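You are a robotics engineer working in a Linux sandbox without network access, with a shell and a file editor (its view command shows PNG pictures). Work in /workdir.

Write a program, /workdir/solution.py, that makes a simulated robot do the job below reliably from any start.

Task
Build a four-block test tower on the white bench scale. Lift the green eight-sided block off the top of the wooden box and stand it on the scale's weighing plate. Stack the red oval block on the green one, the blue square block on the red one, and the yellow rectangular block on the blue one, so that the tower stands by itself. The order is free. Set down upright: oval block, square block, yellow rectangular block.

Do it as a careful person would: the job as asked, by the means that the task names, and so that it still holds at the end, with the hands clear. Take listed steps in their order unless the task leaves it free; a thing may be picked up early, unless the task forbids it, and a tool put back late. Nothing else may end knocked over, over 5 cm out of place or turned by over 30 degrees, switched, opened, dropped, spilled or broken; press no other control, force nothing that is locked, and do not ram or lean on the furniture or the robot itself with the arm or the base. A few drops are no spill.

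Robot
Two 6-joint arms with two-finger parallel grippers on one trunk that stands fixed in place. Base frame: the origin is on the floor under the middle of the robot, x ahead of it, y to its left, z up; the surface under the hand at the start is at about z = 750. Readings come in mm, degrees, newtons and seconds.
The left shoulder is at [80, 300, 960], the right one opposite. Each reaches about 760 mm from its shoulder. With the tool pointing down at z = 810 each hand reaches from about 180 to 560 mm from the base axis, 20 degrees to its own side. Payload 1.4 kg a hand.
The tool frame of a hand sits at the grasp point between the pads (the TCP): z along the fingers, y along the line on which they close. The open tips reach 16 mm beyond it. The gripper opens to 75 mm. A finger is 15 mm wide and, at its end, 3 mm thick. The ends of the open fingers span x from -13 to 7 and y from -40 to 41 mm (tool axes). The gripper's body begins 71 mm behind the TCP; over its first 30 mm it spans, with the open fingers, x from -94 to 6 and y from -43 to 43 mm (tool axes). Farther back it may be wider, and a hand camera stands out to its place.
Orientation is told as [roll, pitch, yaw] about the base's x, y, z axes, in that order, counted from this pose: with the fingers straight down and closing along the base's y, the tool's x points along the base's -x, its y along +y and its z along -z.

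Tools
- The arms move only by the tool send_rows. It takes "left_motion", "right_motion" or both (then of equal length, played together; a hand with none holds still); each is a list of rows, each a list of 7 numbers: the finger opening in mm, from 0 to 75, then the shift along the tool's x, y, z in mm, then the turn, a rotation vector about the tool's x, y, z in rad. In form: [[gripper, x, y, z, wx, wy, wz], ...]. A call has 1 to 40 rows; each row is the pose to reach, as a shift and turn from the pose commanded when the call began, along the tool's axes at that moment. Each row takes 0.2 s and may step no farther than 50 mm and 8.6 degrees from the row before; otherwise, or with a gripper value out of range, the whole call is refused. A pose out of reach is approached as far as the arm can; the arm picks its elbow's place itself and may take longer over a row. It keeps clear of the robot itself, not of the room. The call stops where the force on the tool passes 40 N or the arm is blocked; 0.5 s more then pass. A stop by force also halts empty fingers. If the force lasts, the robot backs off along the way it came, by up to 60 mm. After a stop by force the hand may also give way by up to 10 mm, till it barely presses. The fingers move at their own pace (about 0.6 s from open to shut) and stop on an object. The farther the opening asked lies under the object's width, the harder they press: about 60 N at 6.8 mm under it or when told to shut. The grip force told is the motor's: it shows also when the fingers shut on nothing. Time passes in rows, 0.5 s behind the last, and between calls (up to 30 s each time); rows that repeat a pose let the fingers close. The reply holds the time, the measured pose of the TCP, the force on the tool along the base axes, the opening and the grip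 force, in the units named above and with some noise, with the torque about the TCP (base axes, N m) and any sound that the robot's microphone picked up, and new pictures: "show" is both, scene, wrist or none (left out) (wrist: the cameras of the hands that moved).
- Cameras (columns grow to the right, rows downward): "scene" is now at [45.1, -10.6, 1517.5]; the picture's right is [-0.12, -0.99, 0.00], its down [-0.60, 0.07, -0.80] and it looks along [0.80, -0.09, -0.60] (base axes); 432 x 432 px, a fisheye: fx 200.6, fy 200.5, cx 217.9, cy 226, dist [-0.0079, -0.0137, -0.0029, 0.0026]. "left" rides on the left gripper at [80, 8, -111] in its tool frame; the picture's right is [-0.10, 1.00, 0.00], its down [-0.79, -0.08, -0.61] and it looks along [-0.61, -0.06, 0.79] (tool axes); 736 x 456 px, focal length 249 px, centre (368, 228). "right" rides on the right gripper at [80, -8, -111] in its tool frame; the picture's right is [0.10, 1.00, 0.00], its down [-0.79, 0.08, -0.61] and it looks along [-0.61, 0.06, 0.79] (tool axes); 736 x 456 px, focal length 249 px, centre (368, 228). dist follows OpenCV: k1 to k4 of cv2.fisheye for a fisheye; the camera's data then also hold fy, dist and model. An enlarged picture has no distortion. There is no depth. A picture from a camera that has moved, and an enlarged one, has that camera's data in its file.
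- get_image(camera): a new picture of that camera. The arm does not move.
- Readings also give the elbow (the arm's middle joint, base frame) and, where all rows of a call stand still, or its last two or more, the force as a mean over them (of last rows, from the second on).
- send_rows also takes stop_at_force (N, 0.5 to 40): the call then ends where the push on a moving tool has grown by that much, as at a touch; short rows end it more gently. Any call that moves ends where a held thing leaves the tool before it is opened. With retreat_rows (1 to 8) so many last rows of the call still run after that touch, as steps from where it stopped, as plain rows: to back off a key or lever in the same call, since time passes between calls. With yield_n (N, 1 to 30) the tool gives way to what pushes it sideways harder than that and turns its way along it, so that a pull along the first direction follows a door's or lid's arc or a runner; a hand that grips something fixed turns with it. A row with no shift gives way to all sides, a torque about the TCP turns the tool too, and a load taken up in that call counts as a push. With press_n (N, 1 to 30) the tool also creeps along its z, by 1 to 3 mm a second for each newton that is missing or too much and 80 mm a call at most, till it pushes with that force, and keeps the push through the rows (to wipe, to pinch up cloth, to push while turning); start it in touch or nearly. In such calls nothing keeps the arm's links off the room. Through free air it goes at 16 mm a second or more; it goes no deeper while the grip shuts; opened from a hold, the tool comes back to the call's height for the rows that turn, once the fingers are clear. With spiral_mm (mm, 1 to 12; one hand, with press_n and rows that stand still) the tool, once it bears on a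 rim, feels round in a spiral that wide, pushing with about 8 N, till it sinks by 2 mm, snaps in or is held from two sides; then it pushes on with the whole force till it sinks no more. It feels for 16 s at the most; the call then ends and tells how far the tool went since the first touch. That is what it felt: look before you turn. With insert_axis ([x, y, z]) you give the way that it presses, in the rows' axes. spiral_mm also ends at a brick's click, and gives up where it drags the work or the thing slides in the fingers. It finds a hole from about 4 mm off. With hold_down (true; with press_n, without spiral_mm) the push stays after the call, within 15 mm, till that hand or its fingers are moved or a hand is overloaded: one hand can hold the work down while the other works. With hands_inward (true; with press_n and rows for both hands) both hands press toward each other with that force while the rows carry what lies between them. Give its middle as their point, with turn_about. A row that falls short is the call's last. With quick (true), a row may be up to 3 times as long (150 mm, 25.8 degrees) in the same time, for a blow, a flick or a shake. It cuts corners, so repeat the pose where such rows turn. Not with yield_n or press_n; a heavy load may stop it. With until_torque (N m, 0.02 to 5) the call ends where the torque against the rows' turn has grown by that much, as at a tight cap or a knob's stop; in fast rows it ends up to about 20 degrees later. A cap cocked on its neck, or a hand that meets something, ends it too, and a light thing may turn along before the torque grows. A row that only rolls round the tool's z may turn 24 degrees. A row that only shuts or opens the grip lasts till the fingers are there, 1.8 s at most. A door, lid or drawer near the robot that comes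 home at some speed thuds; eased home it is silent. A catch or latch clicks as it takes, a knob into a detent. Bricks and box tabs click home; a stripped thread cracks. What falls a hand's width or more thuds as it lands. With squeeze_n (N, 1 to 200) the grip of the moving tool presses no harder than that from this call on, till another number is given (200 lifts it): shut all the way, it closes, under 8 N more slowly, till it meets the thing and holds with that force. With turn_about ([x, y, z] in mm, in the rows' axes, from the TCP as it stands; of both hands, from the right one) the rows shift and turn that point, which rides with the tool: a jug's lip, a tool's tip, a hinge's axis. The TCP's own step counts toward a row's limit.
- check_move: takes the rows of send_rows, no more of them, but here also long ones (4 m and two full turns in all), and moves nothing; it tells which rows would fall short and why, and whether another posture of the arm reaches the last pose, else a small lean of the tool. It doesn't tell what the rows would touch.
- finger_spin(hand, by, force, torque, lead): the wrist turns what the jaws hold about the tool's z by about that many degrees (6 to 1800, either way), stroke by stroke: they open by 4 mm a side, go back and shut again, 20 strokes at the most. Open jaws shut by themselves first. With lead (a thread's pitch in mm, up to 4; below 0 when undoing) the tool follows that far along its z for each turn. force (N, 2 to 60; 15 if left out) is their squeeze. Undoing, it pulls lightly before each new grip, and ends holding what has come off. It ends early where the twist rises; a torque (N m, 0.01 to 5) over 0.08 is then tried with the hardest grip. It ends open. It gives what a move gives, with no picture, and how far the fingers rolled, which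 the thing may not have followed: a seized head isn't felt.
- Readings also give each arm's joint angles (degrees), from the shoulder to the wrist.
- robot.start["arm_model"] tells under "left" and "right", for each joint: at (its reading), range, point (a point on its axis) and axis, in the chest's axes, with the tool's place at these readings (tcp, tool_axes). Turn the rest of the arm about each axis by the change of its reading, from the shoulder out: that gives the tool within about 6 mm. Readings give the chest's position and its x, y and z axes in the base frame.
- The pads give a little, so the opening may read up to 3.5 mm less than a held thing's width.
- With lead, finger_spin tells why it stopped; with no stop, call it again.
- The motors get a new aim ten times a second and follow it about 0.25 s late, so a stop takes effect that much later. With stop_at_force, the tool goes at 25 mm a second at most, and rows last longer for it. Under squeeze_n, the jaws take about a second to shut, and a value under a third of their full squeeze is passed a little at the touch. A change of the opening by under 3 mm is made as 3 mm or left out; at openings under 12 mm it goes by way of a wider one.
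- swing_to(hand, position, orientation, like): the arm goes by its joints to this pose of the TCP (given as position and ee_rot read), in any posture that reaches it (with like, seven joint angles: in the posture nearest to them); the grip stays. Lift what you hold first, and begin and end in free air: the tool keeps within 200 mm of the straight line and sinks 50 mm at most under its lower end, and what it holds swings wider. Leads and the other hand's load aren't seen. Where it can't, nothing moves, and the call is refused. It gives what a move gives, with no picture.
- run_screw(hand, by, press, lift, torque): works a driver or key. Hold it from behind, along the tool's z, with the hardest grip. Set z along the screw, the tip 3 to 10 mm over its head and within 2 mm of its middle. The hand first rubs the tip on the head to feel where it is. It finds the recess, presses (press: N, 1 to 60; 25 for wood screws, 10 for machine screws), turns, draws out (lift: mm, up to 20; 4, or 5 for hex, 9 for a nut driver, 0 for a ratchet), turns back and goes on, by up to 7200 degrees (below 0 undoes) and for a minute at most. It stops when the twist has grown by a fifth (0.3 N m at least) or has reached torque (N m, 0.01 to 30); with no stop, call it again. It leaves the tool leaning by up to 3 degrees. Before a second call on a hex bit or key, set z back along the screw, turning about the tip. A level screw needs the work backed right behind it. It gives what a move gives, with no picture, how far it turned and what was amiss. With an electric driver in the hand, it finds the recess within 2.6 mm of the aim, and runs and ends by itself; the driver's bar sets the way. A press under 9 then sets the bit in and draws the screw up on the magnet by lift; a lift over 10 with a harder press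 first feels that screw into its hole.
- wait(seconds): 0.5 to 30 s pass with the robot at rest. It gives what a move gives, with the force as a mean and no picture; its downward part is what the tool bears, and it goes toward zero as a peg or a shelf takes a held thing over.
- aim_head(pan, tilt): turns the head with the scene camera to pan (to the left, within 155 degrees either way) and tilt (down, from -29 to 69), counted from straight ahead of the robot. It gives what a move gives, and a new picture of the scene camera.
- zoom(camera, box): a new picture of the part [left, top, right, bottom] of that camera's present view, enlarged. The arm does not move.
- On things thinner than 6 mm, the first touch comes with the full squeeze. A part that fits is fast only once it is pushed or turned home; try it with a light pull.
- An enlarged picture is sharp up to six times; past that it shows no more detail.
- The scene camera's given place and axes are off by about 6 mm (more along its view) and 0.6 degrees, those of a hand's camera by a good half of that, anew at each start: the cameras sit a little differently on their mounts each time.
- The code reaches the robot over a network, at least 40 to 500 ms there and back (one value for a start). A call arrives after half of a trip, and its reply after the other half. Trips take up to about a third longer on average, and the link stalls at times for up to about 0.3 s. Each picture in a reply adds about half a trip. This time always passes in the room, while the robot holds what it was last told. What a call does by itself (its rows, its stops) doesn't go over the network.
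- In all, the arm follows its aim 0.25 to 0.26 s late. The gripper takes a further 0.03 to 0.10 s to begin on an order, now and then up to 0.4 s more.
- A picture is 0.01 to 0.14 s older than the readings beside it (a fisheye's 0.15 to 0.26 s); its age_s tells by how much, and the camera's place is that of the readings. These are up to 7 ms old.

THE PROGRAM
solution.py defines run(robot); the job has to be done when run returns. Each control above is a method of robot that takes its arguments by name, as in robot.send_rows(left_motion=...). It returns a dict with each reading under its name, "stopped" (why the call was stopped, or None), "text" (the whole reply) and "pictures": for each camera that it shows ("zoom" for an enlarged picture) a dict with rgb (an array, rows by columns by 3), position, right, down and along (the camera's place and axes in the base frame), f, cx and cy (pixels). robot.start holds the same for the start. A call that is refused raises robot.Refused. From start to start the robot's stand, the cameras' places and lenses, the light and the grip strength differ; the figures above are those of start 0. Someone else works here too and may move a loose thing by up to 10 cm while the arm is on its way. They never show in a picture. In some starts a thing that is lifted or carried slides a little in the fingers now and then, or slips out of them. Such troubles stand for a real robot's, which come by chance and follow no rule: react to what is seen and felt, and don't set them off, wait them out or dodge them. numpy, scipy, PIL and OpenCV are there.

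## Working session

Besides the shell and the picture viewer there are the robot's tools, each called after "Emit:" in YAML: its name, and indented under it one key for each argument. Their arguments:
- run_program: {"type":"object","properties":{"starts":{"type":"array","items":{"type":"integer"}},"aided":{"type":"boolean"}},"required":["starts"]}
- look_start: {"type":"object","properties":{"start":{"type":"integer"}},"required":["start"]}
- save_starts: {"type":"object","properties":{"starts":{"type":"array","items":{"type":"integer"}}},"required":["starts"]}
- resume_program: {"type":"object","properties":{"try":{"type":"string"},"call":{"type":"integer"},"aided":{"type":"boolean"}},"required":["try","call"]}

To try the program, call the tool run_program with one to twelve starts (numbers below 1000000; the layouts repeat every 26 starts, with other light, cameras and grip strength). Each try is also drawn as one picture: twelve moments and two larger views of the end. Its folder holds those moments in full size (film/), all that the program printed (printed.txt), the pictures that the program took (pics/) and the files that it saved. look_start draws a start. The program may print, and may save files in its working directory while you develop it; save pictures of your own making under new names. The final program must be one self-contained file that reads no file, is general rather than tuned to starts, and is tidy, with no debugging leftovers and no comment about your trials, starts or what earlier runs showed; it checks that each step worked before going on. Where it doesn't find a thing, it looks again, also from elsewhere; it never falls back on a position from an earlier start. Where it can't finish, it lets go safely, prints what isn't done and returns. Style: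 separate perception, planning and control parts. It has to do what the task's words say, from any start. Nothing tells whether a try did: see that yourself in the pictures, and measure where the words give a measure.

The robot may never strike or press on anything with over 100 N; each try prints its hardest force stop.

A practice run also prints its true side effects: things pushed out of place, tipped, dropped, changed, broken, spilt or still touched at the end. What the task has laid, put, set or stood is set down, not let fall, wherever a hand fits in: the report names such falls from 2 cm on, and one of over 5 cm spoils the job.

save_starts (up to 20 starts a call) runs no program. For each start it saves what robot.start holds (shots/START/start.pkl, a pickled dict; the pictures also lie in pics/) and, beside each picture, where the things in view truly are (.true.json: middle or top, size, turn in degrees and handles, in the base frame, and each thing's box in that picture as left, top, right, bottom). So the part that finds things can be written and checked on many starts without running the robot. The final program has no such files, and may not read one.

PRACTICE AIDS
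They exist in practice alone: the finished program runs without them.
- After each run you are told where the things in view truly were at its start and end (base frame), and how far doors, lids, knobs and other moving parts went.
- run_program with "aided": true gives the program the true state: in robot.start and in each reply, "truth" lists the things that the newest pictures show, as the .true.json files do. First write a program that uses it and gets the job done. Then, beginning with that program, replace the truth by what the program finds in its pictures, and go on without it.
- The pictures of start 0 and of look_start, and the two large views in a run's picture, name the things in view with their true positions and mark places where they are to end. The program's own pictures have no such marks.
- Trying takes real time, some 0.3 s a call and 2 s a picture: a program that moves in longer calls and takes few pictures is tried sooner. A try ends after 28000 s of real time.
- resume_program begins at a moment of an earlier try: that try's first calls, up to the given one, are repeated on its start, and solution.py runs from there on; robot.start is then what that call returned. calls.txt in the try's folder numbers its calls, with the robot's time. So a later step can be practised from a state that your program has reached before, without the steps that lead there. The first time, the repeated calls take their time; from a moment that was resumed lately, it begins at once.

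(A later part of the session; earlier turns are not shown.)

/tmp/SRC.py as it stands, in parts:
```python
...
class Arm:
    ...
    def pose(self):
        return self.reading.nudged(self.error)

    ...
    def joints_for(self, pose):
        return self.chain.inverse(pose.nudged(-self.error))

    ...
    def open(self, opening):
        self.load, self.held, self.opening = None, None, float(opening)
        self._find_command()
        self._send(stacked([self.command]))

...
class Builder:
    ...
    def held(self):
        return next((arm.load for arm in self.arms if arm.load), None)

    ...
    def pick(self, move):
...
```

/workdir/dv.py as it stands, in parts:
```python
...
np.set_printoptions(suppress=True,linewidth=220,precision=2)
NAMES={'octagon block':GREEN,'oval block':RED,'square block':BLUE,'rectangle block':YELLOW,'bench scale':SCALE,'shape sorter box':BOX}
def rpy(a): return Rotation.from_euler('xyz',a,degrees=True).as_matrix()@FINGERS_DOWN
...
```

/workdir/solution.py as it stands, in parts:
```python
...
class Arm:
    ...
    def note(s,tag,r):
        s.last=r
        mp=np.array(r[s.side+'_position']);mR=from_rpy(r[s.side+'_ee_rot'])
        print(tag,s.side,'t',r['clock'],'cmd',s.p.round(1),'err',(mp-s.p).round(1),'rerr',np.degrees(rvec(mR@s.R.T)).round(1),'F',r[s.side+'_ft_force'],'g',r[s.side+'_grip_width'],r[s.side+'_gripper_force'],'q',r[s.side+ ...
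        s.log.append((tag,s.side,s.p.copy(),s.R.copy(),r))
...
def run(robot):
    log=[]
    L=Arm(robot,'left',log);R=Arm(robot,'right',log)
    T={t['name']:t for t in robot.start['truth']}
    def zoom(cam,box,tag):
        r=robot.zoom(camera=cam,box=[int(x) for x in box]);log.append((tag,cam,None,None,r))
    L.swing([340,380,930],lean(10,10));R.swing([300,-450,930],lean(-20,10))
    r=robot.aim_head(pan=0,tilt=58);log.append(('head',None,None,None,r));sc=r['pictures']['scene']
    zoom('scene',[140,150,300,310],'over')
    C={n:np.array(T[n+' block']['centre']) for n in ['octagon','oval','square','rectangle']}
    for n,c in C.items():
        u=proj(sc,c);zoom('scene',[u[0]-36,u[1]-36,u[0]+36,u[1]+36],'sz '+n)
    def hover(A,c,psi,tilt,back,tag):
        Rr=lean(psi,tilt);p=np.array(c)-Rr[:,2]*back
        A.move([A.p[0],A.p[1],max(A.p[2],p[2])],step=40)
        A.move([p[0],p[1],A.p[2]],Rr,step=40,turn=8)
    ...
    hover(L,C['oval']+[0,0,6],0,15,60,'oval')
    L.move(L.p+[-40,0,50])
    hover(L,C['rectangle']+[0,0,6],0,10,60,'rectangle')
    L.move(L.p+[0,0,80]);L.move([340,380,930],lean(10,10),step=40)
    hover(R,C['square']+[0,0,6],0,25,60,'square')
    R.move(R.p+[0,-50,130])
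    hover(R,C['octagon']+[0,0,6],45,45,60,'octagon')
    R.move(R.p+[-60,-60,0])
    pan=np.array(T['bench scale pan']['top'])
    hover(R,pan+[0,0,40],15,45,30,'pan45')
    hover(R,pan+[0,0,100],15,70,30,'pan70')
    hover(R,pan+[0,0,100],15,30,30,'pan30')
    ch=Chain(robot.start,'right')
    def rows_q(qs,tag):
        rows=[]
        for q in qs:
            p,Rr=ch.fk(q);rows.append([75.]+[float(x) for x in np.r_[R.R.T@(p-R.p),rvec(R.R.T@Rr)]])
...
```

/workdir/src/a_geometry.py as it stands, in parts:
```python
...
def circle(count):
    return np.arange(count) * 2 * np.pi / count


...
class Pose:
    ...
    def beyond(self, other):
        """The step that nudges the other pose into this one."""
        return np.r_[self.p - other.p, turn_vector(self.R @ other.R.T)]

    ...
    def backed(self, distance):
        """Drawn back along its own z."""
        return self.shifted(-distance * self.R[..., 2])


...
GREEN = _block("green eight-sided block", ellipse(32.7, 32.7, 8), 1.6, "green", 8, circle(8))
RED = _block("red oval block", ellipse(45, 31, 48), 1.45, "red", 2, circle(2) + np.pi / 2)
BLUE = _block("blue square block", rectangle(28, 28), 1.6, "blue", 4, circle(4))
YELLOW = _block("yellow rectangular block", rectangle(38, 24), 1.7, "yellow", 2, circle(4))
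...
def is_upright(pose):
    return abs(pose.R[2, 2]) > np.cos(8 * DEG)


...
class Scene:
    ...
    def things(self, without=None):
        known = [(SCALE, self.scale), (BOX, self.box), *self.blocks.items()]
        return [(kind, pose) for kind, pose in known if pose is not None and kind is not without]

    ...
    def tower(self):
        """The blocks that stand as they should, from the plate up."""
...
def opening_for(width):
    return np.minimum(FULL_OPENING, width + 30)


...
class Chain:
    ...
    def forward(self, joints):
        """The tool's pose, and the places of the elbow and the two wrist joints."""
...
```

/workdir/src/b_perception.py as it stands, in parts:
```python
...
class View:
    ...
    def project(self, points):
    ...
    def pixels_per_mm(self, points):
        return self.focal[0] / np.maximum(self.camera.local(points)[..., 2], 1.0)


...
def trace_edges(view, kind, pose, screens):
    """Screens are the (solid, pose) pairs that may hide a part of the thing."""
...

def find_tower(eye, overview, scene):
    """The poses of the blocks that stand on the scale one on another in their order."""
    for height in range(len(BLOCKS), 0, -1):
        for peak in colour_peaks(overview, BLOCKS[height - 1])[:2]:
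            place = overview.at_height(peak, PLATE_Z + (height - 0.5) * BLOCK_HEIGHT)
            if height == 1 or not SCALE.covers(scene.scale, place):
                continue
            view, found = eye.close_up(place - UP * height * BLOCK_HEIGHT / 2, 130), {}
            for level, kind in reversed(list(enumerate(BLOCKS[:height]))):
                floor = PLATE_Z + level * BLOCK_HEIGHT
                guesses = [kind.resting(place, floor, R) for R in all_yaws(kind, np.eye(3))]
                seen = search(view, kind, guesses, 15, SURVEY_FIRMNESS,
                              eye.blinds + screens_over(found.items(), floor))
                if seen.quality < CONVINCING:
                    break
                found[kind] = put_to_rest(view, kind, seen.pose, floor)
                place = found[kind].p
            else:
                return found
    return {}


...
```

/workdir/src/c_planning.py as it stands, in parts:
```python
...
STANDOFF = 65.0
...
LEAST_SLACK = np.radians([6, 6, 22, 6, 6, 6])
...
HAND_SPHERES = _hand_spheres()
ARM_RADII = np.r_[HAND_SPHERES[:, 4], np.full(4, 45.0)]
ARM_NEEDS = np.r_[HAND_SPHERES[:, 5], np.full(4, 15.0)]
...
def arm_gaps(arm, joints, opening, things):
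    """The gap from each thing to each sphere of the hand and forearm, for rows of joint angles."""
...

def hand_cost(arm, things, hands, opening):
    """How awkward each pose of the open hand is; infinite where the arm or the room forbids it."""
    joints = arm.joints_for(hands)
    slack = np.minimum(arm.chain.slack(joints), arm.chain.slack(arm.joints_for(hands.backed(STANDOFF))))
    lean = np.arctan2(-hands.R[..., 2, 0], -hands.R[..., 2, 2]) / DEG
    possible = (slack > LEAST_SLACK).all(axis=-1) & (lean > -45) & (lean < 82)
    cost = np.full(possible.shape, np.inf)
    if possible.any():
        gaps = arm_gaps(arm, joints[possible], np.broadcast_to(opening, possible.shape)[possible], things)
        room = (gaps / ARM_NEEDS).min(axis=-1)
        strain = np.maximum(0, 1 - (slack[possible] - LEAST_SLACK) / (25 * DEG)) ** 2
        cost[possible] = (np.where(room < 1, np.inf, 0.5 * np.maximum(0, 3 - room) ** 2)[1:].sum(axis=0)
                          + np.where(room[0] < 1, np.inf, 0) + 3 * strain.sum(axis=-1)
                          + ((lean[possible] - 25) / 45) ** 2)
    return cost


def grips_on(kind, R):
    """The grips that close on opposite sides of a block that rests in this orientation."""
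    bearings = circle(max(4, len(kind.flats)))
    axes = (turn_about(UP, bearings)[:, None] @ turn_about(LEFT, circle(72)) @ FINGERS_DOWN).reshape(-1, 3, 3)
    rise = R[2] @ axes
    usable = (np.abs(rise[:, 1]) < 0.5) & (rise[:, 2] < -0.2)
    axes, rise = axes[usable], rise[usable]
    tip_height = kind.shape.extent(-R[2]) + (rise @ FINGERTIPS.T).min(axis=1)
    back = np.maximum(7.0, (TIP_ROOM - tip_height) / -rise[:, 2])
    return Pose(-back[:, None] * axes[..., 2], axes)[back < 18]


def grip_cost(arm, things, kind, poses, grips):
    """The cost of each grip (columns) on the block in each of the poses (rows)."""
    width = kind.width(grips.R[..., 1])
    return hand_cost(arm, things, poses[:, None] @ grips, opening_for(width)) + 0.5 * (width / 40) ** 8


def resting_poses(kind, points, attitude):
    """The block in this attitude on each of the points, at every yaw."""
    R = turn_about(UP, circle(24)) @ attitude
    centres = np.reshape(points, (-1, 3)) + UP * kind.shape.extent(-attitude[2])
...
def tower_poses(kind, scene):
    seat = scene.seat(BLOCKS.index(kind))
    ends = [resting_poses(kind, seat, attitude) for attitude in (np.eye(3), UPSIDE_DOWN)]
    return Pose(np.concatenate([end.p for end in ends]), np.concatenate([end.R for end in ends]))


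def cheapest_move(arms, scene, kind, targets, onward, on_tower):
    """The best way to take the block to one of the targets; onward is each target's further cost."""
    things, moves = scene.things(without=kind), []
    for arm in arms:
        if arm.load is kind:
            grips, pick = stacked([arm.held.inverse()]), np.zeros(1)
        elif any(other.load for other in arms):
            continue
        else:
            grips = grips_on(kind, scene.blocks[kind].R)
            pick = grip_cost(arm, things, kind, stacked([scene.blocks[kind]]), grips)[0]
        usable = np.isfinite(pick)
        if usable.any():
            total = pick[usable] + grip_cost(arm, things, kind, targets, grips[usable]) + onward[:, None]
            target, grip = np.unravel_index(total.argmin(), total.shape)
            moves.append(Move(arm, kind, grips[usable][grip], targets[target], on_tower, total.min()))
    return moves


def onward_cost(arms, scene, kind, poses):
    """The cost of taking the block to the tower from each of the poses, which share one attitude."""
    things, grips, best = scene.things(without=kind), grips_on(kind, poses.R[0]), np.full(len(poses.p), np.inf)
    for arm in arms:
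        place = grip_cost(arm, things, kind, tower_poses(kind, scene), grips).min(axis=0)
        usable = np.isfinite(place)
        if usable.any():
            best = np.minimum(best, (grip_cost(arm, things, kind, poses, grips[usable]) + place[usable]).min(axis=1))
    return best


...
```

```bash
cd /workdir && python - <<'E'
s=open('src/c_planning.py').read()
a=s.index('def hand_cost(');b=s.index('def grips_on(')
s=s[:a]+'''def hand_cost(arm, things, hands, opening):
    """How awkward each pose of the open hand is; infinite where the arm or the room forbids it."""
    joints = arm.joints_for(hands)
    slack = np.minimum(arm.chain.slack(joints), arm.chain.slack(arm.joints_for(hands.backed(STANDOFF))))
    lean = np.arctan2(-hands.R[..., 2, 0], -hands.R[..., 2, 2]) / DEG
    possible = (slack > LEAST_SLACK).all(axis=-1) & (lean > -45) & (lean < 82)
    cost = np.full(possible.shape, np.inf)
    if possible.any():
        joints, slack, lean, hands = joints[possible], slack[possible], lean[possible], hands[possible]
        room = arm_gaps(arm, joints, np.broadcast_to(opening, possible.shape)[possible], things) / ARM_NEEDS
        crowding = np.maximum(0, 3.5 - np.where(ON_FINGER, 1.5 * room, room).min(axis=-1)) ** 2
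        strain = np.maximum(0, 1 - (slack - LEAST_SLACK) / (25 * DEG)) ** 2
        twist = ((joints - arm.chain.home)[:, 4:] / (90 * DEG)) ** 2
        across = np.maximum(0, -np.sign(arm.chain.base[1]) * hands.p[:, 1] - 50) / 100
        cost[possible] = (np.where(room.min(axis=(0, 2)) < 1, np.inf, 0) + 0.5 * crowding.sum(axis=0) + across
                          + 3 * strain.sum(axis=1) + 0.6 * twist.sum(axis=1) + ((lean - 25) / 45) ** 2)
    return cost


'''+s[b:]
s=s.replace('''ARM_RADII = ''','''ON_FINGER = np.r_[HAND_SPHERES[:, 3], np.zeros(4)] != 0
ARM_RADII = ''')
s=s.replace('''    """The cost of each grip (columns) on the block in each of the poses (rows)."""
    width = kind.width(grips.R[..., 1])
    return hand_cost(arm, things, poses[:, None] @ grips, opening_for(width)) + 0.5 * (width / 40) ** 8
''','''    """The cost of each grip (columns) on the block in each of the poses (rows).

    On the tower the fingers must lean forward, or the camera cannot see under the block.
    """
    width, hands = kind.width(grips.R[..., 1]), poses[:, None] @ grips
    blind = on_tower & (hands.R[..., 2, 0] > 0)
    return hand_cost(arm, things, hands, opening_for(width)) + np.where(blind, np.inf, 0.5 * (width / 40) ** 8)
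''').replace("def grip_cost(arm, things, kind, poses, grips):","def grip_cost(arm, things, kind, poses, grips, on_tower=False):")
s=s.replace("total = pick[usable] + grip_cost(arm, things, kind, targets, grips[usable]) + onward[:, None]","total = pick[usable] + grip_cost(arm, things, kind, targets, grips[usable], on_tower) + onward[:, None]")
s=s.replace("tower_poses(kind, scene), grips).min(axis=0)","tower_poses(kind, scene), grips, True).min(axis=0)")
open('src/c_planning.py','w').write(s)
E
python t11.py
```

```text
0  green right T 1.3 [590.  43. 917.] hd   45 lean  50 -> [ 585. -155.  792.] hd   60 lean  50 w 33 | 0 vias gap 48 1 vias gap 44 0 vias gap 40 0.0s
0    red  left r 3.4 [546. 250. 776.] hd   -0 lean  30 -> [457.  73. 776.] hd   30 lean  30 w 31 | 0 vias gap 45 2 vias gap 37 1 vias gap 33 1.1s
0    red right T 0.4 [457.  73. 776.] hd   30 lean  30 -> [ 585. -151.  834.] hd   15 lean  30 w 31 | 0 vias gap 45 1 vias gap 37 0 vias gap 33 0.0s
0   blue right r 5.7 [426.  10. 774.] hd   -0 lean  20 -> [ 419. -321.  774.] hd  -75 lean  20 w 28 | 0 vias gap 59 2 vias gap 42 0 vias gap 45 1.3s
0   blue right T 2.6 [ 421. -328.  775.] hd  -75 lean -15 -> [ 580. -158.  871.] hd   45 lean  75 w 28 | 0 vias gap 60 1 vias gap 42 0 vias gap 46 0.0s
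0 yellow  left r 3.1 [447. 200. 776.] hd   -0 lean  25 -> [457.  74. 776.] hd   15 lean  25 w 24 | 0 vias gap 49 1 vias gap 39 0 vias gap 34 1.2s
0 yellow right T 0.4 [457.  74. 776.] hd   15 lean  30 -> [ 585. -151.  914.] hd   15 lean  30 w 24 | 0 vias gap 48 1 vias gap 43 0 vias gap 35 0.0s
1  green right T 0.6 [541.  44. 918.] hd   45 lean  40 -> [ 534. -151.  793.] hd   15 lean  40 w 33 | 0 vias gap 47 1 vias gap 44 0 vias gap 36 0.0s
1    red  left r 3.5 [497. 250. 776.] hd   -0 lean  25 -> [397.  99. 776.] hd   15 lean  25 w 31 | 0 vias gap 47 2 vias gap 38 0 vias gap 33 1.4s
1    red right T 0.7 [397.  99. 776.] hd   15 lean  25 -> [ 535. -151.  834.] hd   15 lean  25 w 31 | 0 vias gap 47 2 vias gap 44 0 vias gap 34 0.0s
1   blue right r 5.7 [376.  10. 774.] hd   -0 lean  20 -> [ 378. -303.  774.] hd   60 lean  20 w 28 | 0 vias gap 59 2 vias gap 42 0 vias gap 45 1.6s
1   blue right T 2.7 [ 381. -297.  775.] hd   60 lean -15 -> [ 532. -160.  871.] hd   60 lean  75 w 28 | 0 vias gap 60 2 vias gap 42 0 vias gap 46 0.0s
1 yellow right T 2.7 [400. 196. 775.] hd   90 lean  40 -> [ 534. -151.  913.] hd   15 lean  40 w 38 | 1 vias gap 34 2 vias gap 28 0 vias gap 35 0.0s
2  green right T 0.3 [541. -56. 919.] hd   45 lean  35 -> [ 534. -250.  794.] hd   -0 lean  35 w 33 | 0 vias gap 49 1 vias gap 44 0 vias gap 38 0.0s
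2    red  left r 3.1 [497. 150. 776.] hd   -0 lean  25 -> [377.  25. 776.] hd   -0 lean  25 w 31 | 0 vias gap 47 2 vias gap 30 0 vias gap 33 1.1s
2    red right T 0.3 [377.  25. 776.] hd   -0 lean  25 -> [ 535. -250.  834.] hd   -0 lean  25 w 31 | 0 vias gap 47 1 vias gap 30 0 vias gap 34 0.0s
2   blue right r 6.1 [376. -90. 774.] hd   -0 lean  20 -> [377.  27. 774.] hd  -30 lean  20 w 28 | 0 vias gap 59 1 vias gap 30 1 vias gap 36 1.1s
2   blue right T 3.0 [375.  28. 776.] hd  150 lean -25 -> [ 528. -244.  873.] hd  -30 lean  65 w 28 | 0 vias gap 47 2 vias gap 21 1 vias gap 45 0.0s
2 yellow right T 0.7 [397. 100. 776.] hd   -0 lean  25 -> [ 535. -250.  914.] hd   -0 lean  25 w 24 | 1 vias gap 49 1 vias gap 39 1 vias gap 37 0.0s
3  green right T 0.4 [541.  -6. 919.] hd   45 lean  35 -> [ 534. -201.  794.] hd   15 lean  35 w 33 | 0 vias gap 48 1 vias gap 44 0 vias gap 39 0.0s
3    red  left r 3.1 [497. 200. 776.] hd   -0 lean  25 -> [397.  49. 776.] hd   15 lean  25 w 31 | 0 vias gap 47 2 vias gap 38 1 vias gap 34 1.1s
3    red right T 0.2 [397.  49. 776.] hd   15 lean  25 -> [ 535. -201.  834.] hd   15 lean  25 w 31 | 0 vias gap 47 2 vias gap 41 0 vias gap 34 0.0s
3   blue  left r 5.7 [375. -40. 774.] hd   -0 lean  25 -> [376.  27. 774.] hd  -30 lean  25 w 28 | 1 vias gap 57 1 vias gap 42 0 vias gap 42 1.2s
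3   blue right T 2.9 [374.  28. 776.] hd  150 lean -30 -> [ 527. -197.  875.] hd  -15 lean  60 w 28 | 0 vias gap 57 1 vias gap 42 1 vias gap 45 0.0s
3 yellow right T 1.5 [396. 150. 775.] hd   -0 lean  40 -> [ 534. -201.  913.] hd   15 lean  40 w 24 | 1 vias gap 45 2 vias gap 44 1 vias gap 36 0.0s
```

```bash
cd /workdir && df -h . | tail -1 && cat > src/z_dev.py <<'E'


# ---- development tail ----
import pickle as _pk, traceback as _tb
np.set_printoptions(suppress=True, precision=1, linewidth=200)
_L = []; _CROPS = []; _CALLS = []; _ST = {'t': 0.0, 'truth': {}}
_NM = {'octagon block': GREEN, 'oval block': RED, 'square block': BLUE, 'rectangle block': YELLOW, 'bench scale': SCALE, 'shape sorter box': BOX}
def _log(*a): _L.append('%3d %5.1f ' % (len(_CALLS), _ST['t']) + ' '.join(str(x) for x in a))
def _d(v): return np.asarray(v) / [1, 1, 1, DEG, DEG, DEG]
def _strip(r):
    return {**r, 'pictures': {k: {a: b for a, b in p.items() if a != 'rgb'} for k, p in (r.get('pictures') or {}).items()}}
class _Rec:
    def __init__(s, robot): s.r = robot; s.start = robot.start; s.Refused = robot.Refused
    def __getattr__(s, name):
        def call(**kw):
            r = getattr(s.r, name)(**kw)
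            _CALLS.append((name, kw, _strip(r))); _ST['t'] = r.get('clock', _ST['t'])
            for t in r.get('truth') or []:
                if t['name'] in _NM: _ST['truth'][_NM[t['name']]] = t
            if r.get('stopped'): _log('STOPPED', r['stopped'], r['text'][:300])
            if 'sound' in r.get('text', '') or 'heard' in r.get('text', ''): _log('SOUND', [l for l in r['text'].split('\n') if 'sound' in l or 'heard' in l])
            return r
        return call
def _tr(kind):
    t = _ST['truth'].get(kind)
    return '' if t is None else 'TRUE %s y%s t%s' % (t['centre'], t['yaw'], t['tilt'])
def _crop(view, kind, pose, screens, label):
    im = view.rgb.astype(np.uint8)[:, :, ::-1].copy()
    if pose is not None:
        e = trace_edges(view, kind, pose, screens); u = view.project(pose.p)
        r = int(np.clip(1.9 * kind.shape.half.max() * view.pixels_per_mm(pose.p), 30, 400)); k = 110 / r
        im = cv2.warpAffine(im, np.array([[k, 0, 110 - k * u[0]], [0, k, 110 - k * u[1]]]), (220, 220))
        for p, o in zip((e.pixels - u) * k + 110, e.outline):
            cv2.circle(im, (int(round(p[0])), int(round(p[1]))), 0, (255, 0, 255) if o else (255, 255, 0), -1)
    else: im = cv2.resize(im, (220, 220))
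    cv2.putText(im, label, (2, 12), 0, 0.42, (0, 0, 0), 3); cv2.putText(im, label, (2, 12), 0, 0.42, (255, 255, 255), 1)
    _CROPS.append((label, im))
_search = search
def search(view, kind, guesses, reach, stiffness, screens=(), sizes=(1.0,)):
    r = _search(view, kind, guesses, reach, stiffness, screens, sizes)
    who = __import__('sys')._getframe(1).f_code.co_name
    if who.startswith('sight'):
        _log('  ', who, kind.colour, 'q %.2f' % r.quality, 'd', _d(r.pose.beyond(guesses[0])))
    elif guesses: _ST.setdefault('q', []).append('%s%s%.2f' % (kind.colour[:2], '^' if who == 'find_tower' else '', r.quality))
    if who.startswith('sight') or who == 'find_tower': _crop(view, kind, r.pose, screens, '%d %s %.2f' % (len(_CALLS), who[5:], r.quality))
    return r
_move0 = Arm._move
def _move(self, goal, pace):
    _move0(self, goal, pace)
    want = self.chain.forward(goal)[0]
    _log('  move', self.side[0], pace, self.pose.p.round(), 'off', _d(self.reading.beyond(want)), 'w', self.width, 'F', _CALLS[-1][2].get(self.side + '_ft_force'), _tr(self.load) if self.load else '')
Arm._move = _move
_plan = plan_move
def _desc(h): return '%s hd %.0f lean %.0f' % (h.p.round(), np.degrees(np.arctan2(-h.R[0, 1], h.R[1, 1])), np.degrees(np.arctan2(-h.R[2, 0], -h.R[2, 2])))
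def plan_move(arms, scene, set_aside=False):
    m = _plan(arms, scene, set_aside)
    _log('PLAN', m.kind.colour, m.arm.side, 'tower' if m.on_tower else 'relay', '%.1f' % m.cost, _desc(scene.blocks[m.kind] @ m.grip) if m.kind in scene.blocks else 'held', '->', _desc(m.target @ m.grip), 'err', _d(m.arm.error))
    return m
_survey = survey
def survey(eye, overview, scene, last, held):
    _ST['q'] = []
    _survey(eye, overview, scene, last, held)
    _log('SURVEY', eye.name, ' '.join(_ST['q']))
    _log('   seen', '; '.join('%s %s%s' % (k.colour, p.p.round(1), '' if is_upright(p) else ' lying') for k, p in scene.things()), 'tower', len(scene.tower()) if scene.scale else None)
    if _ST['truth']: _log('   true', '; '.join(k.colour + _tr(k)[4:] for k in _ST['truth']))
_open = Arm.open
def _open1(self, opening):
    kind = self.load
    if kind: _log('RELEASE', kind.colour, (self.pose @ self.held).p, 'tilt %.1f' % np.degrees(np.arccos(min(1, abs((self.pose @ self.held).R[2, 2])))), _tr(kind), 'play', self.play.ravel() / DEG)
    _open(self, opening)
    if kind: _log('   after', self.pose.p)
Arm.open = _open1
_grasp = Arm.grasp
def _grasp1(self, kind, held):
    try: _grasp(self, kind, held)
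    finally: _log('GRASP', kind.colour, 'w', self.width, 'N', _CALLS[-1][2].get(self.side + '_gripper_force'), 'held', held.p, 'err', _d(self.error))
Arm.grasp = _grasp1
_print = print
def print(*a, **k):
    if 'file' in k: return _print(*a, **k)
    _log('PRINT', *a); _print(*a, **k)
_run = run
def run(robot):
    try: _run(_Rec(robot))
    except Exception:
        _log('CRASH', _tb.format_exc()); _print(_tb.format_exc()[-600:])
    finally:
        open('log.txt', 'w').write('\n'.join(_L) + '\n')
        _pk.dump((_strip(robot.start), _CALLS), open('calls.pkl', 'wb'))
        if _CROPS:
            n = 10; M = np.zeros((-(-len(_CROPS) // n) * 220, n * 220, 3), np.uint8)
            for k, (_, im) in enumerate(_CROPS): M[k // n * 220:k // n * 220 + 220, k % n * 220:k % n * 220 + 220] = im
            cv2.imwrite('fits.jpg', M, [1, 92])
E
cat > build.sh <<'E'
#!/bin/bash
cd /workdir
if [ "$1" = final ]; then cat src/[a-y]_*.py > solution.py; else cat src/[a-z]_*.py > solution.py; fi
python -c "import ast;ast.parse(open('solution.py').read())" && wc -l solution.py
E
chmod +x build.sh && ./build.sh
```

```text
/dev/vda        252G  1.7G   80G   3% /
1470 solution.py
```

Emit:
run_program:
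  starts: [0]
  aided: true

```text
start 0: the program ran to its end; ended at 505 s after 294 calls; force stops 0; side effects: none; picture: runs/005_start0/film.png
truly, at the start (base frame, mm): octagon block middle [594.0, 47.0, 913.0], turned -90.0 degrees; bench scale pan top [588.0, -150.0, 768.0], turned -90.0 degrees; oval block middle [550.0, 250.0, 770.0], turned -90.0 degrees; square block middle [430.0, 10.0, 764.0], turned -90.0 degrees; rectangle block middle [450.0, 200.0, 770.0], turned -90.0 degrees; sliding lid middle [602.0, 151.0, 829.0], slid to -0.0 (shut 0.0, open 120.0); bench scale middle [570.0, -150.0, 759.0], turned -90.0 degrees; clover block middle [580.0, 88.0, 814.0], turned -4.0 degrees; hexagon block middle [575.0, 92.0, 776.0], turned -70.0 degrees; shape sorter box middle [618.0, 92.0, 821.0], turned -74.0 degrees; diamond block middle [587.0, 39.0, 819.0], turned -40.0 degrees; round peg middle [535.0, -590.0, 784.0], turned -90.0 degrees; mobile phone middle [727.0, -395.0, 754.0], turned -94.0 degrees; square peg middle [535.0, -640.0, 784.0], turned -90.0 degrees; sorting tray middle [500.0, -650.0, 762.0], turned -90.0 degrees; hexagonal peg middle [535.0, -690.0, 784.0], turned -90.0 degrees
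truly, at the end (base frame, mm): octagon block middle [591.0, -151.0, 788.0], turned -74.0 degrees; bench scale pan top [588.0, -150.0, 768.0], turned -90.0 degrees; oval block middle [593.0, -151.0, 828.0], turned -75.0 degrees; square block middle [591.0, -150.0, 868.0], turned -89.0 degrees; rectangle block middle [465.0, 2.0, 770.0], turned -88.0 degrees; bench scale tare button middle [484.0, -205.0, 769.0], slid to -0.0 (shut 0.0, open 2.0); round peg middle [535.0, -590.0, 784.0], turned -90.0 degrees; square peg middle [535.0, -640.0, 784.0], turned -90.0 degrees; sorting tray middle [500.0, -650.0, 762.0], turned -90.0 degrees; hexagonal peg middle [535.0, -690.0, 784.0], turned -90.0 degrees; bench scale middle [570.0, -150.0, 759.0], turned -90.0 degrees; sliding lid middle [602.0, 151.0, 829.0], slid to -0.0 (shut 0.0, open 120.0); mobile phone middle [727.0, -395.0, 754.0], turned -94.0 degrees; clover block middle [580.0, 88.0, 814.0], turned -4.0 degrees; hexagon block middle [575.0, 92.0, 776.0], turned -70.0 degrees
truly, parts that move: sliding lid slides from 0 (shut) to 120 (open) mm: -0 at the start, -0 to -0 on the way, -0 at the end; bench scale tare button slides from 0 (shut) to 2 (open) mm: -0 at the start, -0 to -0 on the way, -0 at the end
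the yellow rectangular block is not where it was expected
the yellow rectangular block is not where it was expected
the yellow rectangular block is not where it was expected
the yellow rectangular block is not where it was expected
the yellow rectangular block is not where it was expected
the yellow rectangular block is not where it was expected
Not done: yellow rectangular block not stacked.
```

```bash
cd /workdir && wc -l src/*.py && cut -c1-210 runs/005_start0/log.txt | head -130
```

```text
  378 src/a_geometry.py
  435 src/b_perception.py
  203 src/c_planning.py
  137 src/d_control.py
  224 src/e_task.py
   93 src/z_dev.py
 1470 total
  2   3.5   move l 36.0 [320. 420. 932.] off [-0.3 -0.3  1.7 -0.  -0.2 -0. ] w 75.0 F [6.2, 1.9, 0.9] 
  4   7.2   move r 36.0 [ 320. -421.  930.] off [ 0.2 -1.3 -0.1 -0.4 -0.4  0. ] w 75.0 F [5.5, -1.6, 1.4] 
 10   8.7 SURVEY scene wo0.93 wh0.91 gr0.83 gr0.43 gr0.00 gr0.00 re0.84 re0.40 bl0.73 bl0.99 ye0.89 ye0.90 ye0.54
 10   8.7    seen white [ 563.7 -149.5  765.5]; wood [613.   90.1 821.5]; green [588.1  46.4 913. ]; red [544.5 246.3 770. ]; blue [426.3   9.1 764. ] lying; yellow [445.5 197.4 770. ] tower 0
 10   8.7    true green [594.0, 47.0, 913.0] y-90.0 t0; red [550.0, 250.0, 770.0] y-90.0 t0; blue [430.0, 10.0, 764.0] y-90.0 t90; yellow [450.0, 200.0, 770.0] y-90.0 t0; white [570.0, -150.0, 759.0] y-90.0 t0;
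 10   8.7 PLAN green right tower 1.2 [584.  42. 917.] hd 47 lean 50 -> [ 579. -154.  792.] hd 60 lean 50 err [0. 0. 0. 0. 0. 0.]
 12  21.9   move r 36.0 [550.   6. 973.] off [-0.6 -0.  -1.7 -0.2  0.3 -0.1] w 63.0 F [-4.5, -2.0, -0.2] 
 13  21.9    sight_resting green q 0.92 d [11.3  8.2  2.   1.3 -0.  -5. ]
 14  24.2   move r 14.0 [547.  10. 976.] off [ 0.1  0.3  1.7 -0.1 -0.4 -0.1] w 63.0 F [-4.5, -3.0, -1.2] 
 15  24.2    sight_resting green q 0.95 d [ 0.6 -0.8  2.  -0.   0.1 -0.5]
 16  27.0   move r 14.0 [566.  26. 937.] off [-0.1 -0.8 -0.9 -0.1  0.2  0.1] w 63.0 F [-6.0, -4.3, -0.5] 
 17  27.0    sight_resting green q 0.81 d [-0.6  0.7 -3.8 -0.   0.2 -1.2]
 18  29.4   move r 14.0 [585.  43. 918.] off [1.1 0.3 0.8 0.2 0.  0.1] w 63.0 F [-6.8, -4.5, -1.6] 
 19  29.4    sight_resting green q 0.86 d [ 0.7  2.2  3.1 -0.1 -0.1  0.9]
 20  31.3   move r 14.0 [584.  43. 917.] off [-0.4  0.6 -0.6  0.2  0.1 -0.1] w 63.0 F [-6.2, -3.2, -0.6] 
 21  31.3    sight_resting green q 0.83 d [-0.1  0.4  0.1 -0.  -0.1  0.5]
 22  33.6 GRASP green w 32.5 N 41.4 held [-0.6 -0.3  6.6] err [-12.1  -9.4  -2.4  -1.2  -0.   -0. ]
 23  35.6   move r 14.0 [584.  43. 950.] off [-1.3 -1.  -1.5 -0.2  0.3 -0. ] w 32.5 F [-0.3, -0.5, -0.1] TRUE [595.0, 47.0, 946.0] y-91.0 t0
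 24  37.7   move r 36.0 [ 536.   10. 1017.] off [ 1.7  0.1 -3.4 -0.1  0.1  0.1] w 32.5 F [6.4, 4.5, 2.0] TRUE [545.0, 17.0, 1013.0] y-91.0 t0
 25  41.3   move r 36.0 [ 579. -154.  825.] off [-0.1  0.3 -1.9 -0.4  0.2 -0.1] w 32.5 F [0.3, 0.2, 1.1] TRUE [588.0, -148.0, 825.0] y-73.0 t1
 26  41.3    sight_held green q 0.80 d [ 1.  -0.7 -0.3  0.2 -0.4  0.3]
 27  41.3    sight_resting white q 0.92 d [ 0.  -3.2 -4.1 -1.4  1.  -0.4]
 28  44.1   move r 14.0 [ 580. -153.  807.] off [ 2.2  0.5  0.7 -0.2 -0.3  0.1] w 32.5 F [-6.3, -1.7, 1.1] TRUE [591.0, -151.0, 803.0] y-73.0 t1
 29  45.5   move r 14.0 [ 577. -154.  804.] off [-0.6 -0.6 -2.  -0.1  0.1 -0.1] w 32.5 F [5.7, 1.0, -1.5] TRUE [588.0, -151.0, 799.0] y-73.0 t1
 30  46.9   move r 14.0 [ 576. -153.  803.] off [-1.8  0.2 -3.1 -0.   0.3 -0.1] w 32.5 F [-0.5, 0.1, -1.7] TRUE [587.0, -152.0, 798.0] y-74.0 t1
 31  46.9    sight_held green q 0.73 d [-0.3 -0.5  0.1  0.1 -0.3  0.2]
 32  46.9    sight_resting white q 0.83 d [-0.2  0.6  0.3  0.3  0.1  0.4]
 33  49.2   move r 14.0 [ 579. -153.  798.] off [ 1.2  0.1  2.  -0.  -0.2  0.3] w 32.5 F [-5.2, -0.4, 1.6] TRUE [590.0, -151.0, 794.0] y-74.0 t1
 34  50.6   move r 14.0 [ 580. -153.  798.] off [ 1.9 -0.6  1.7 -0.1 -0.2 -0.3] w 32.5 F [2.3, 1.1, 0.4] TRUE [591.0, -151.0, 794.0] y-74.0 t1
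 35  52.0   move r 14.0 [ 577. -153.  795.] off [-1.3 -0.7 -1.  -0.3  0.4 -0.1] w 32.5 F [0.8, -0.6, 1.7] TRUE [587.0, -151.0, 791.0] y-74.0 t2
 36  52.0    sight_held green q 0.76 d [-0.3 -0.5  0.1  0.6 -0.3  0.1]
 37  52.0    sight_resting white q 0.83 d [-0.1  0.1 -0.2 -0.  -0.1  0.1]
 38  54.6   move r 4.0 [ 580. -153.  793.] off [ 1.6 -0.5  2.2  0.1 -0.3 -0.1] w 32.5 F [-4.7, -0.3, 1.3] TRUE [591.0, -151.0, 789.0] y-74.0 t1
 39  54.6    sight_held green q 0.70 d [ 0.   0.2  0.  -0.2  0.1  0.2]
 40  54.6    sight_resting white q 0.81 d [-0.2  0.6 -0.3  0.  -0.1  0.1]
 41  57.2   move r 4.0 [ 580. -153.  793.] off [ 2.3 -0.1  2.9 -0.  -0.6  0. ] w 32.5 F [5.0, -0.5, 1.0] TRUE [591.0, -151.0, 788.0] y-74.0 t1
 42  57.2    sight_held green q 0.75 d [0.2 0.2 0.  0.2 0.1 0.1]
 43  57.2    sight_resting white q 0.83 d [-0.1  0.3  0.3  0.   0.1 -0. ]
 43  57.2 RELEASE green [ 584.3 -149.6  788.7] tilt 0.6 TRUE [591.0, -151.0, 788.0] y-74.0 t1 play [0.2 0.4 0.4 0.3 0.2 0.3 0.2 1.  0.3 0.6 0.5 0.2]
 44  59.4    after [ 580.5 -152.8  792.4]
 45  62.2   move r 14.0 [ 556. -195.  835.] off [ 0.6 -0.4 -0.2 -0.1  0.1 -0.2] w 63.5 F [5.6, 0.7, -2.1] 
 46  67.3   move r 36.0 [ 319. -419.  931.] off [-1.2  0.9  1.   0.1 -0.3  0.2] w 63.5 F [3.0, -0.9, 1.0] 
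 52  68.5 SURVEY scene wo0.93 wh0.91 gr0.91 gr0.42 re0.84 re0.42 bl0.73 bl0.98 ye0.88 ye0.88 ye0.54
 52  68.5    seen white [ 563.6 -149.4  765.5]; wood [612.6  90.1 821.5]; green [ 585.7 -150.   788. ]; red [544.4 246.4 770. ]; blue [426.2   9.1 764. ] lying; yellow [445.5 197.4 770. ] tower 1
 52  68.5    true green [591.0, -151.0, 788.0] y-74.0 t0; red [550.0, 250.0, 770.0] y-90.0 t0; blue [430.0, 10.0, 764.0] y-90.0 t90; yellow [450.0, 200.0, 770.0] y-90.0 t0; white [570.0, -150.0, 759.0] y-90.0 t
 52  68.5 PLAN red left relay 3.4 [542. 246. 777.] hd 5 lean 20 -> [418.  75. 777.] hd -0 lean 20 err [0. 0. 0. 0. 0. 0.]
 54  78.2   move l 36.0 [522. 246. 853.] off [ 2.2  1.3  0.1  0.  -0.3  0. ] w 61.0 F [-5.1, 1.3, -0.2] 
 55  78.2    sight_resting red q 0.87 d [ 5.6  2.3 -2.3 -0.2  0.9 -6.8]
 56  80.8   move l 14.0 [519. 248. 851.] off [-1.1  0.8 -1.2  0.1  0.4  0.2] w 61.0 F [-5.3, 0.6, 0.4] 
 57  80.8    sight_resting red q 0.92 d [ 0.1  2.1  0.  -0.1 -0.  -0.4]
 58  83.7   move l 14.0 [530. 248. 804.] off [-1.5  1.1 -2.7 -0.2  0.5 -0.3] w 61.0 F [3.8, -1.4, 0.8] 
 59  85.1   move l 14.0 [530. 245. 804.] off [-1.1 -1.5 -2.9 -0.1  0.3 -0.2] w 61.0 F [-0.9, 0.7, -1.6] 
 60  86.5   move l 14.0 [531. 247. 806.] off [-0.3 -0.  -1.   0.2  0.1 -0.1] w 61.0 F [2.0, 0.0, -2.0] 
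 61  86.5    sight_resting red q 0.91 d [ 0.  -1.2  1.1  0.1  0.1 -0.1]
 62  89.0   move l 14.0 [543. 246. 780.] off [ 0.6 -0.1  3.  -0.  -0.4 -0. ] w 61.0 F [-2.2, 0.9, 1.3] 
 63  90.5   move l 14.0 [543. 248. 777.] off [0.5 1.4 0.1 0.  0.2 0.2] w 61.0 F [-10.4, 0.8, 1.9] 
 64  90.5    sight_resting red q 0.86 d [-0.6  1.7 -1.4 -0.1  0.1  0. ]
 65  93.0 GRASP red w 29.8 N 40.3 held [1.5 0.2 8. ] err [-6.5 -5.3  2.1  0.4 -1.1 -0. ]
 66  95.0   move l 14.0 [543. 246. 812.] off [-0.1  0.5 -1.6  0.1  0.4  0. ] w 29.8 F [-1.7, -0.7, -2.8] TRUE [549.0, 250.0, 803.0] y-90.0 t0
 67  98.1   move l 36.0 [424. 259. 924.] off [ 0.  -0.   0.9 -0.  -0.4  0.1] w 29.8 F [6.3, -1.4, 0.4] TRUE [430.0, 263.0, 916.0] y-90.0 t0
 68 101.3   move l 36.0 [417.  75. 813.] off [-1.8  0.4  0.4  0.1  0.4 -0.1] w 29.8 F [-1.8, 2.1, 1.2] TRUE [424.0, 81.0, 805.0] y-88.0 t0
 69 101.3    sight_held red q 0.91 d [-0.6  0.1  0.1  0.1 -0.7 -0.1]
 70 103.6   move l 14.0 [418.  75. 790.] off [-0.9  0.7 -1.5  0.2  0.  -0. ] w 29.8 F [-2.6, 1.2, 1.4] TRUE [425.0, 79.0, 782.0] y-88.0 t0
 71 103.6    sight_held red q 0.90 d [-0.3  0.2  0.3 -0.1 -0.1  0.4]
 72 106.3   move l 4.0 [419.  74. 779.] off [-0.6 -0.2  1.1  0.  -0.  -0.1] w 29.8 F [-1.1, -0.1, 3.1] TRUE [426.0, 78.0, 770.0] y-88.0 t0
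 73 108.1   move l 4.0 [419.  74. 779.] off [-0.4 -0.1  6.   0.  -0.  -0.1] w 29.8 F [1.8, -0.2, 4.7] TRUE [426.0, 78.0, 770.0] y-88.0 t0
 74 109.1 RELEASE red [419.4  74.  771.5] tilt 0.1 TRUE [427.0, 78.0, 770.0] y-88.0 t0 play [0.2 0.7 0.3 0.3 0.3 0.4 0.2 1.  0.2 0.4 0.3 0.2]
 75 110.3    after [419.2  73.9 778.9]
 76 112.9   move l 14.0 [399.  72. 841.] off [ 0.8 -1.6  1.  -0.1 -0.1 -0. ] w 60.8 F [3.6, -1.3, -1.4] 
 77 118.0   move l 36.0 [320. 420. 932.] off [-0.1 -0.5  2.   0.1 -0.5 -0.1] w 60.8 F [0.8, -1.3, -0.1] 
 83 119.3 SURVEY scene wo0.94 wh0.91 gr0.91 gr0.42 re0.83 re0.43 bl0.68 bl0.94 ye0.87 ye0.87 ye0.48
 83 119.3    seen white [ 563.6 -149.4  765.5]; wood [612.8  90.2 821.5]; green [ 585.7 -150.   788. ]; red [422.7  77.1 770. ]; blue [426.2   9.3 764. ] lying; yellow [445.4 197.3 770. ] tower 1
 83 119.3    true green [591.0, -151.0, 788.0] y-74.0 t0; red [427.0, 78.0, 770.0] y-88.0 t0; blue [430.0, 10.0, 764.0] y-90.0 t90; yellow [450.0, 200.0, 770.0] y-90.0 t0; white [570.0, -150.0, 759.0] y-90.0 t0
 83 119.3 PLAN red right tower 0.6 [419.  77. 776.] hd 3 lean 30 -> [ 582. -151.  834.] hd 15 lean 30 err [-12.7  -9.    1.9  -0.1  -1.1  -0. ]
 85 131.2   move r 36.0 [389.  78. 849.] off [ 2.   2.9  1.5  0.7 -0.2 -0.3] w 60.5 F [-2.6, -4.6, -0.7] 
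 86 131.2    sight_resting red q 0.86 d [-2.2 -3.   4.6  1.3 -0.8 -1.3]
 87 133.2   move r 14.0 [387.  76. 844.] off [-0.1 -0.2 -3.1 -0.2  0.2 -0.2] w 60.5 F [3.9, 4.3, -2.1] 
 88 134.6   move r 14.0 [387.  76. 846.] off [ 0.2  0.3 -0.9  0.2  0.1 -0.1] w 60.5 F [3.1, 3.4, -0.2] 
 89 134.6    sight_resting red q 0.94 d [ 0.7 -0.4  0.5 -0.2 -0.1 -0.3]
 90 137.3   move r 14.0 [403.  77. 807.] off [-0.4  0.1  3.7  0.2 -0.1 -0. ] w 60.5 F [-0.7, -0.4, 0.6] 
 91 138.7   move r 14.0 [403.  78. 807.] off [-0.4  1.8  3.4  0.4 -0.3 -0. ] w 60.5 F [-3.1, -4.2, 1.5] 
 92 140.1   move r 14.0 [402.  76. 802.] off [-1.1 -0.5 -1.3 -0.2  0.4  0. ] w 60.5 F [-4.1, -5.8, 1.0] 
 93 140.1    sight_resting red q 0.92 d [ 0.4 -0.4 -1.1 -0.1 -0.2 -0.1]
 94 142.6   move r 14.0 [419.  76. 775.] off [-0.  -0.7 -0.7 -0.4  0.2  0.1] w 60.5 F [-2.9, -1.7, 1.5] 
 95 142.6    sight_resting red q 0.91 d [ 0.1  0.8  0.1  0.1  0.2 -0.2]
 96 145.1 GRASP red w 29.8 N 40.8 held [-0.6  1.5  6.4] err [-10.4  -4.6  -1.8  -1.3  -0.1   0. ]
 97 147.1   move r 14.0 [419.  77. 807.] off [-1.4 -1.1 -3.1 -0.4  0.4  0.2] w 29.8 F [-0.4, -0.2, -2.5] TRUE [426.0, 76.0, 801.0] y-88.0 t1
 98 149.5   move r 36.0 [418.  77. 902.] off [-0.8  0.4 -1.4 -0.1  0.1  0.3] w 29.8 F [0.8, 1.8, -2.9] TRUE [425.0, 78.0, 896.0] y-88.0 t1
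 99 153.1   move r 36.0 [ 525. -169.  905.] off [ 0.5 -0.7  2.  -0.1 -0.2 -0.2] w 29.8 F [-0.2, 0.7, -0.9] TRUE [530.0, -167.0, 904.0] y-75.0 t1
100 155.1   move r 36.0 [ 581. -152.  868.] off [-1.1  0.3  0.2 -0.1  0.2  0.3] w 29.8 F [-9.9, -2.4, -0.9] TRUE [587.0, -150.0, 868.0] y-74.0 t0
101 155.1    sight_held red q 0.92 d [-1.2 -3.3  0.8 -0.1 -0.3  0.1]
101 155.1    sight_resting green q 0.93 d [ 2.  -4.9 -4.1 -1.2  0.5 -1.7]
102 157.6   move r 14.0 [ 586. -148.  850.] off [ 1.9  0.9  3.5  0.2 -0.5  0.1] w 29.8 F [-2.0, -1.1, 1.7] TRUE [594.0, -150.0, 845.0] y-75.0 t0
103 159.0   move r 14.0 [ 582. -149.  844.] off [-1.8  0.1 -2.2 -0.   0.4  0. ] w 29.8 F [0.7, 0.2, 1.7] TRUE [591.0, -151.0, 839.0] y-75.0 t1
104 160.5   move r 14.0 [ 584. -148.  847.] off [ 0.7  1.1  0.7  0.1 -0.2  0.1] w 29.8 F [-7.5, -1.6, -0.9] TRUE [593.0, -151.0, 842.0] y-75.0 t1
105 160.5    sight_held red q 0.91 d [-0.6 -0.4 -0.1 -0.2  0.5 -0. ]
105 160.5    sight_resting green q 0.83 d [-0.6  1.2  0.3 -0.2  0.1  0.2]
106 162.6   move r 14.0 [ 585. -149.  836.] off [ 0.2 -0.2 -0.6 -0.  -0.1  0. ] w 29.8 F [1.1, 1.1, 1.0] TRUE [593.0, -151.0, 831.0] y-75.0 t1
107 162.6    sight_held red q 0.94 d [-0.  -0.   0.1 -0.3  0.1 -0. ]
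107 162.6    sight_resting green q 0.85 d [ 0.1  0.6 -0.1 -0.1 -0.   0.1]
108 164.8   move r 4.0 [ 584. -149.  832.] off [-0.2  0.1  0.9 -0.   0.2  0. ] w 29.8 F [-1.4, -0.5, 3.0] TRUE [593.0, -150.0, 828.0] y-75.0 t0
109 164.8    sight_held red q 0.95 d [ 0.2  0.1 -0.1 -0.1 -0.1 -0.1]
109 164.8    sight_resting green q 0.89 d [-0.2  0.5 -0.4 -0.1 -0.   0.1]
109 164.8 RELEASE red [ 585.8 -150.4  828.2] tilt 0.1 TRUE [593.0, -150.0, 828.0] y-75.0 t0 play [0.2 0.7 0.2 0.1 0.4 0.2 0.2 1.1 0.2 0.3 0.3 0.2]
110 166.5    after [ 584.2 -149.   832.5]
111 169.3   move r 14.0 [ 554. -157.  891.] off [ 1.8  0.4  2.5 -0.  -0.3  0.1] w 61.7 F [6.5, 1.2, 0.2] 
112 171.2   move r 36.0 [ 496. -174.  932.] off [-0.4 -0.5  2.2  0.  -0.1  0. ] w 61.7 F [4.4, 1.4, -1.3] 
113 175.4   move r 36.0 [ 320. -419.  931.] off [ 0.4  0.7  0.9 -0.2 -0.5  0.2] w 61.7 F [4.0, -0.2, 0.0] 
118 176.7 SURVEY scene wo0.94 wh0.90 re^0.87 gr^0.98 bl0.72 bl0.99 ye0.86 ye0.88 ye0.54
118 176.7    seen white [ 563.6 -149.4  765.5]; wood [612.8  90.2 821.5]; red [ 586.9 -149.7  828. ]; green [ 585.7 -150.   788. ]; blue [426.2   9.1 764. ] lying; yellow [445.5 197.4 770. ] tower 2
118 176.7    true green [591.0, -151.0, 788.0] y-74.0 t0; red [593.0, -151.0, 828.0] y-75.0 t0; blue [430.0, 10.0, 764.0] y-90.0 t90; yellow [450.0, 200.0, 770.0] y-90.0 t0; white [570.0, -150.0, 759.0] y-90.0 
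118 176.7 PLAN blue right relay 5.8 [422.   9. 774.] hd 1 lean 20 -> [ 419. -329.  774.] hd 76 lean 20 err [-12.5  -4.    2.5   0.2  -0.7  -0. ]
120 187.5   move r 36.0 [402.  10. 849.] off [ 1.4  1.6 -1.8 -0.1  0.   0. ] w 57.7 F [-5.1, -5.5, -0.3] 
121 187.5    sight_resting blue q 1.00 d [-1.8  0.9  1.   0.4 -1.2 -1.7]
122 190.3   move r 14.0 [412.   9. 806.] off [ 0.8 -0.3  2.   0.3 -0.   0.1] w 57.7 F [-3.2, -3.5, 1.4] 
123 191.7   move r 14.0 [411.  10. 807.] off [-0.1  0.7  2.2  0.3 -0.   0. ] w 57.7 F [0.4, 1.3, 1.0] 
124 193.1   move r 14.0 [412.   9. 805.] off [ 0.4 -0.3  0.3 -0.1 -0.1  0. ] w 57.7 F [2.6, 2.2, 0.5] 
125 193.1    sight_resting blue q 0.99 d [ 1.2 -0.6  0.9  0.1 -0.   0.1]
126 195.6   move r 14.0 [421.  10. 774.] off [-1.5  0.7 -0.3 -0.  -0.  -0.3] w 57.7 F [-5.6, -3.0, 1.4] 
127 195.6    sight_resting blue q 0.96 d [ 0.2 -0.4 -0.5  0.1  0.2 -0.1]
128 198.1 GRASP blue w 27.6 N 41.1 held [-1.5 -1.  11.9] err [-10.3  -3.4   1.6  -0.3   0.4  -0. ]
129 200.1   move r 14.0 [421.  11. 806.] off [-2.4 -1.3 -3.7 -0.5  0.5  0.1] w 27.6 F [-3.4, -4.1, -2.5] TRUE [428.0, 9.0, 795.0] y-90.0 t90
130 201.9   move r 36.0 [421.  10. 844.] off [-0.3 -0.8 -1.  -0.3  0.3 -0. ] w 27.6 F [1.1, 0.7, -2.4] TRUE [428.0, 9.0, 832.0] y-90.0 t89
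131 206.9   move r 36.0 [ 419. -331.  846.] off [ 1.8 -1.4  1.1 -0.2 -0.4 -0.3] w 27.6 F [2.4, -0.3, -1.0] TRUE [429.0, -330.0, 839.0] y-15.0 t91
132 208.5   move r 36.0 [ 415. -330.  807.] off [-2.2  0.5 -2.2 -0.   0.2  0.4] w 27.6 F [-2.0, 0.6, 2.3] TRUE [425.0, -330.0, 801.0] y-14.0 t91
133 208.5    sight_held blue q 0.85 d [-0.4 -3.2  0.6 -0.3  0.3 -0.8]
134 210.8   move r 14.0 [ 416. -327.  787.] off [-1.5  0.2 -1.3  0.1  0.3  0. ] w 27.6 F [-0.6, 0.0, 0.9] TRUE [426.0, -327.0, 780.0] y-14.0 t92
135 212.2   move r 14.0 [ 418. -327.  789.] off [ 0.2  0.1  0.9 -0.   0.1  0.1] w 27.6 F [0.0, 0.1, -2.4] TRUE [428.0, -327.0, 782.0] y-14.0 t92
136 212.2    sight_held blue q 0.91 d [ 0.  -0.4  0.4 -0.3  0.  -0.3]
137 215.1   move r 4.0 [ 419. -327.  774.] off [ 1.2 -0.8  0.  -0.1  0.1  0.1] w 27.6 F [-0.4, 0.2, 1.5] TRUE [429.0, -327.0, 767.0] y-13.0 t92
```

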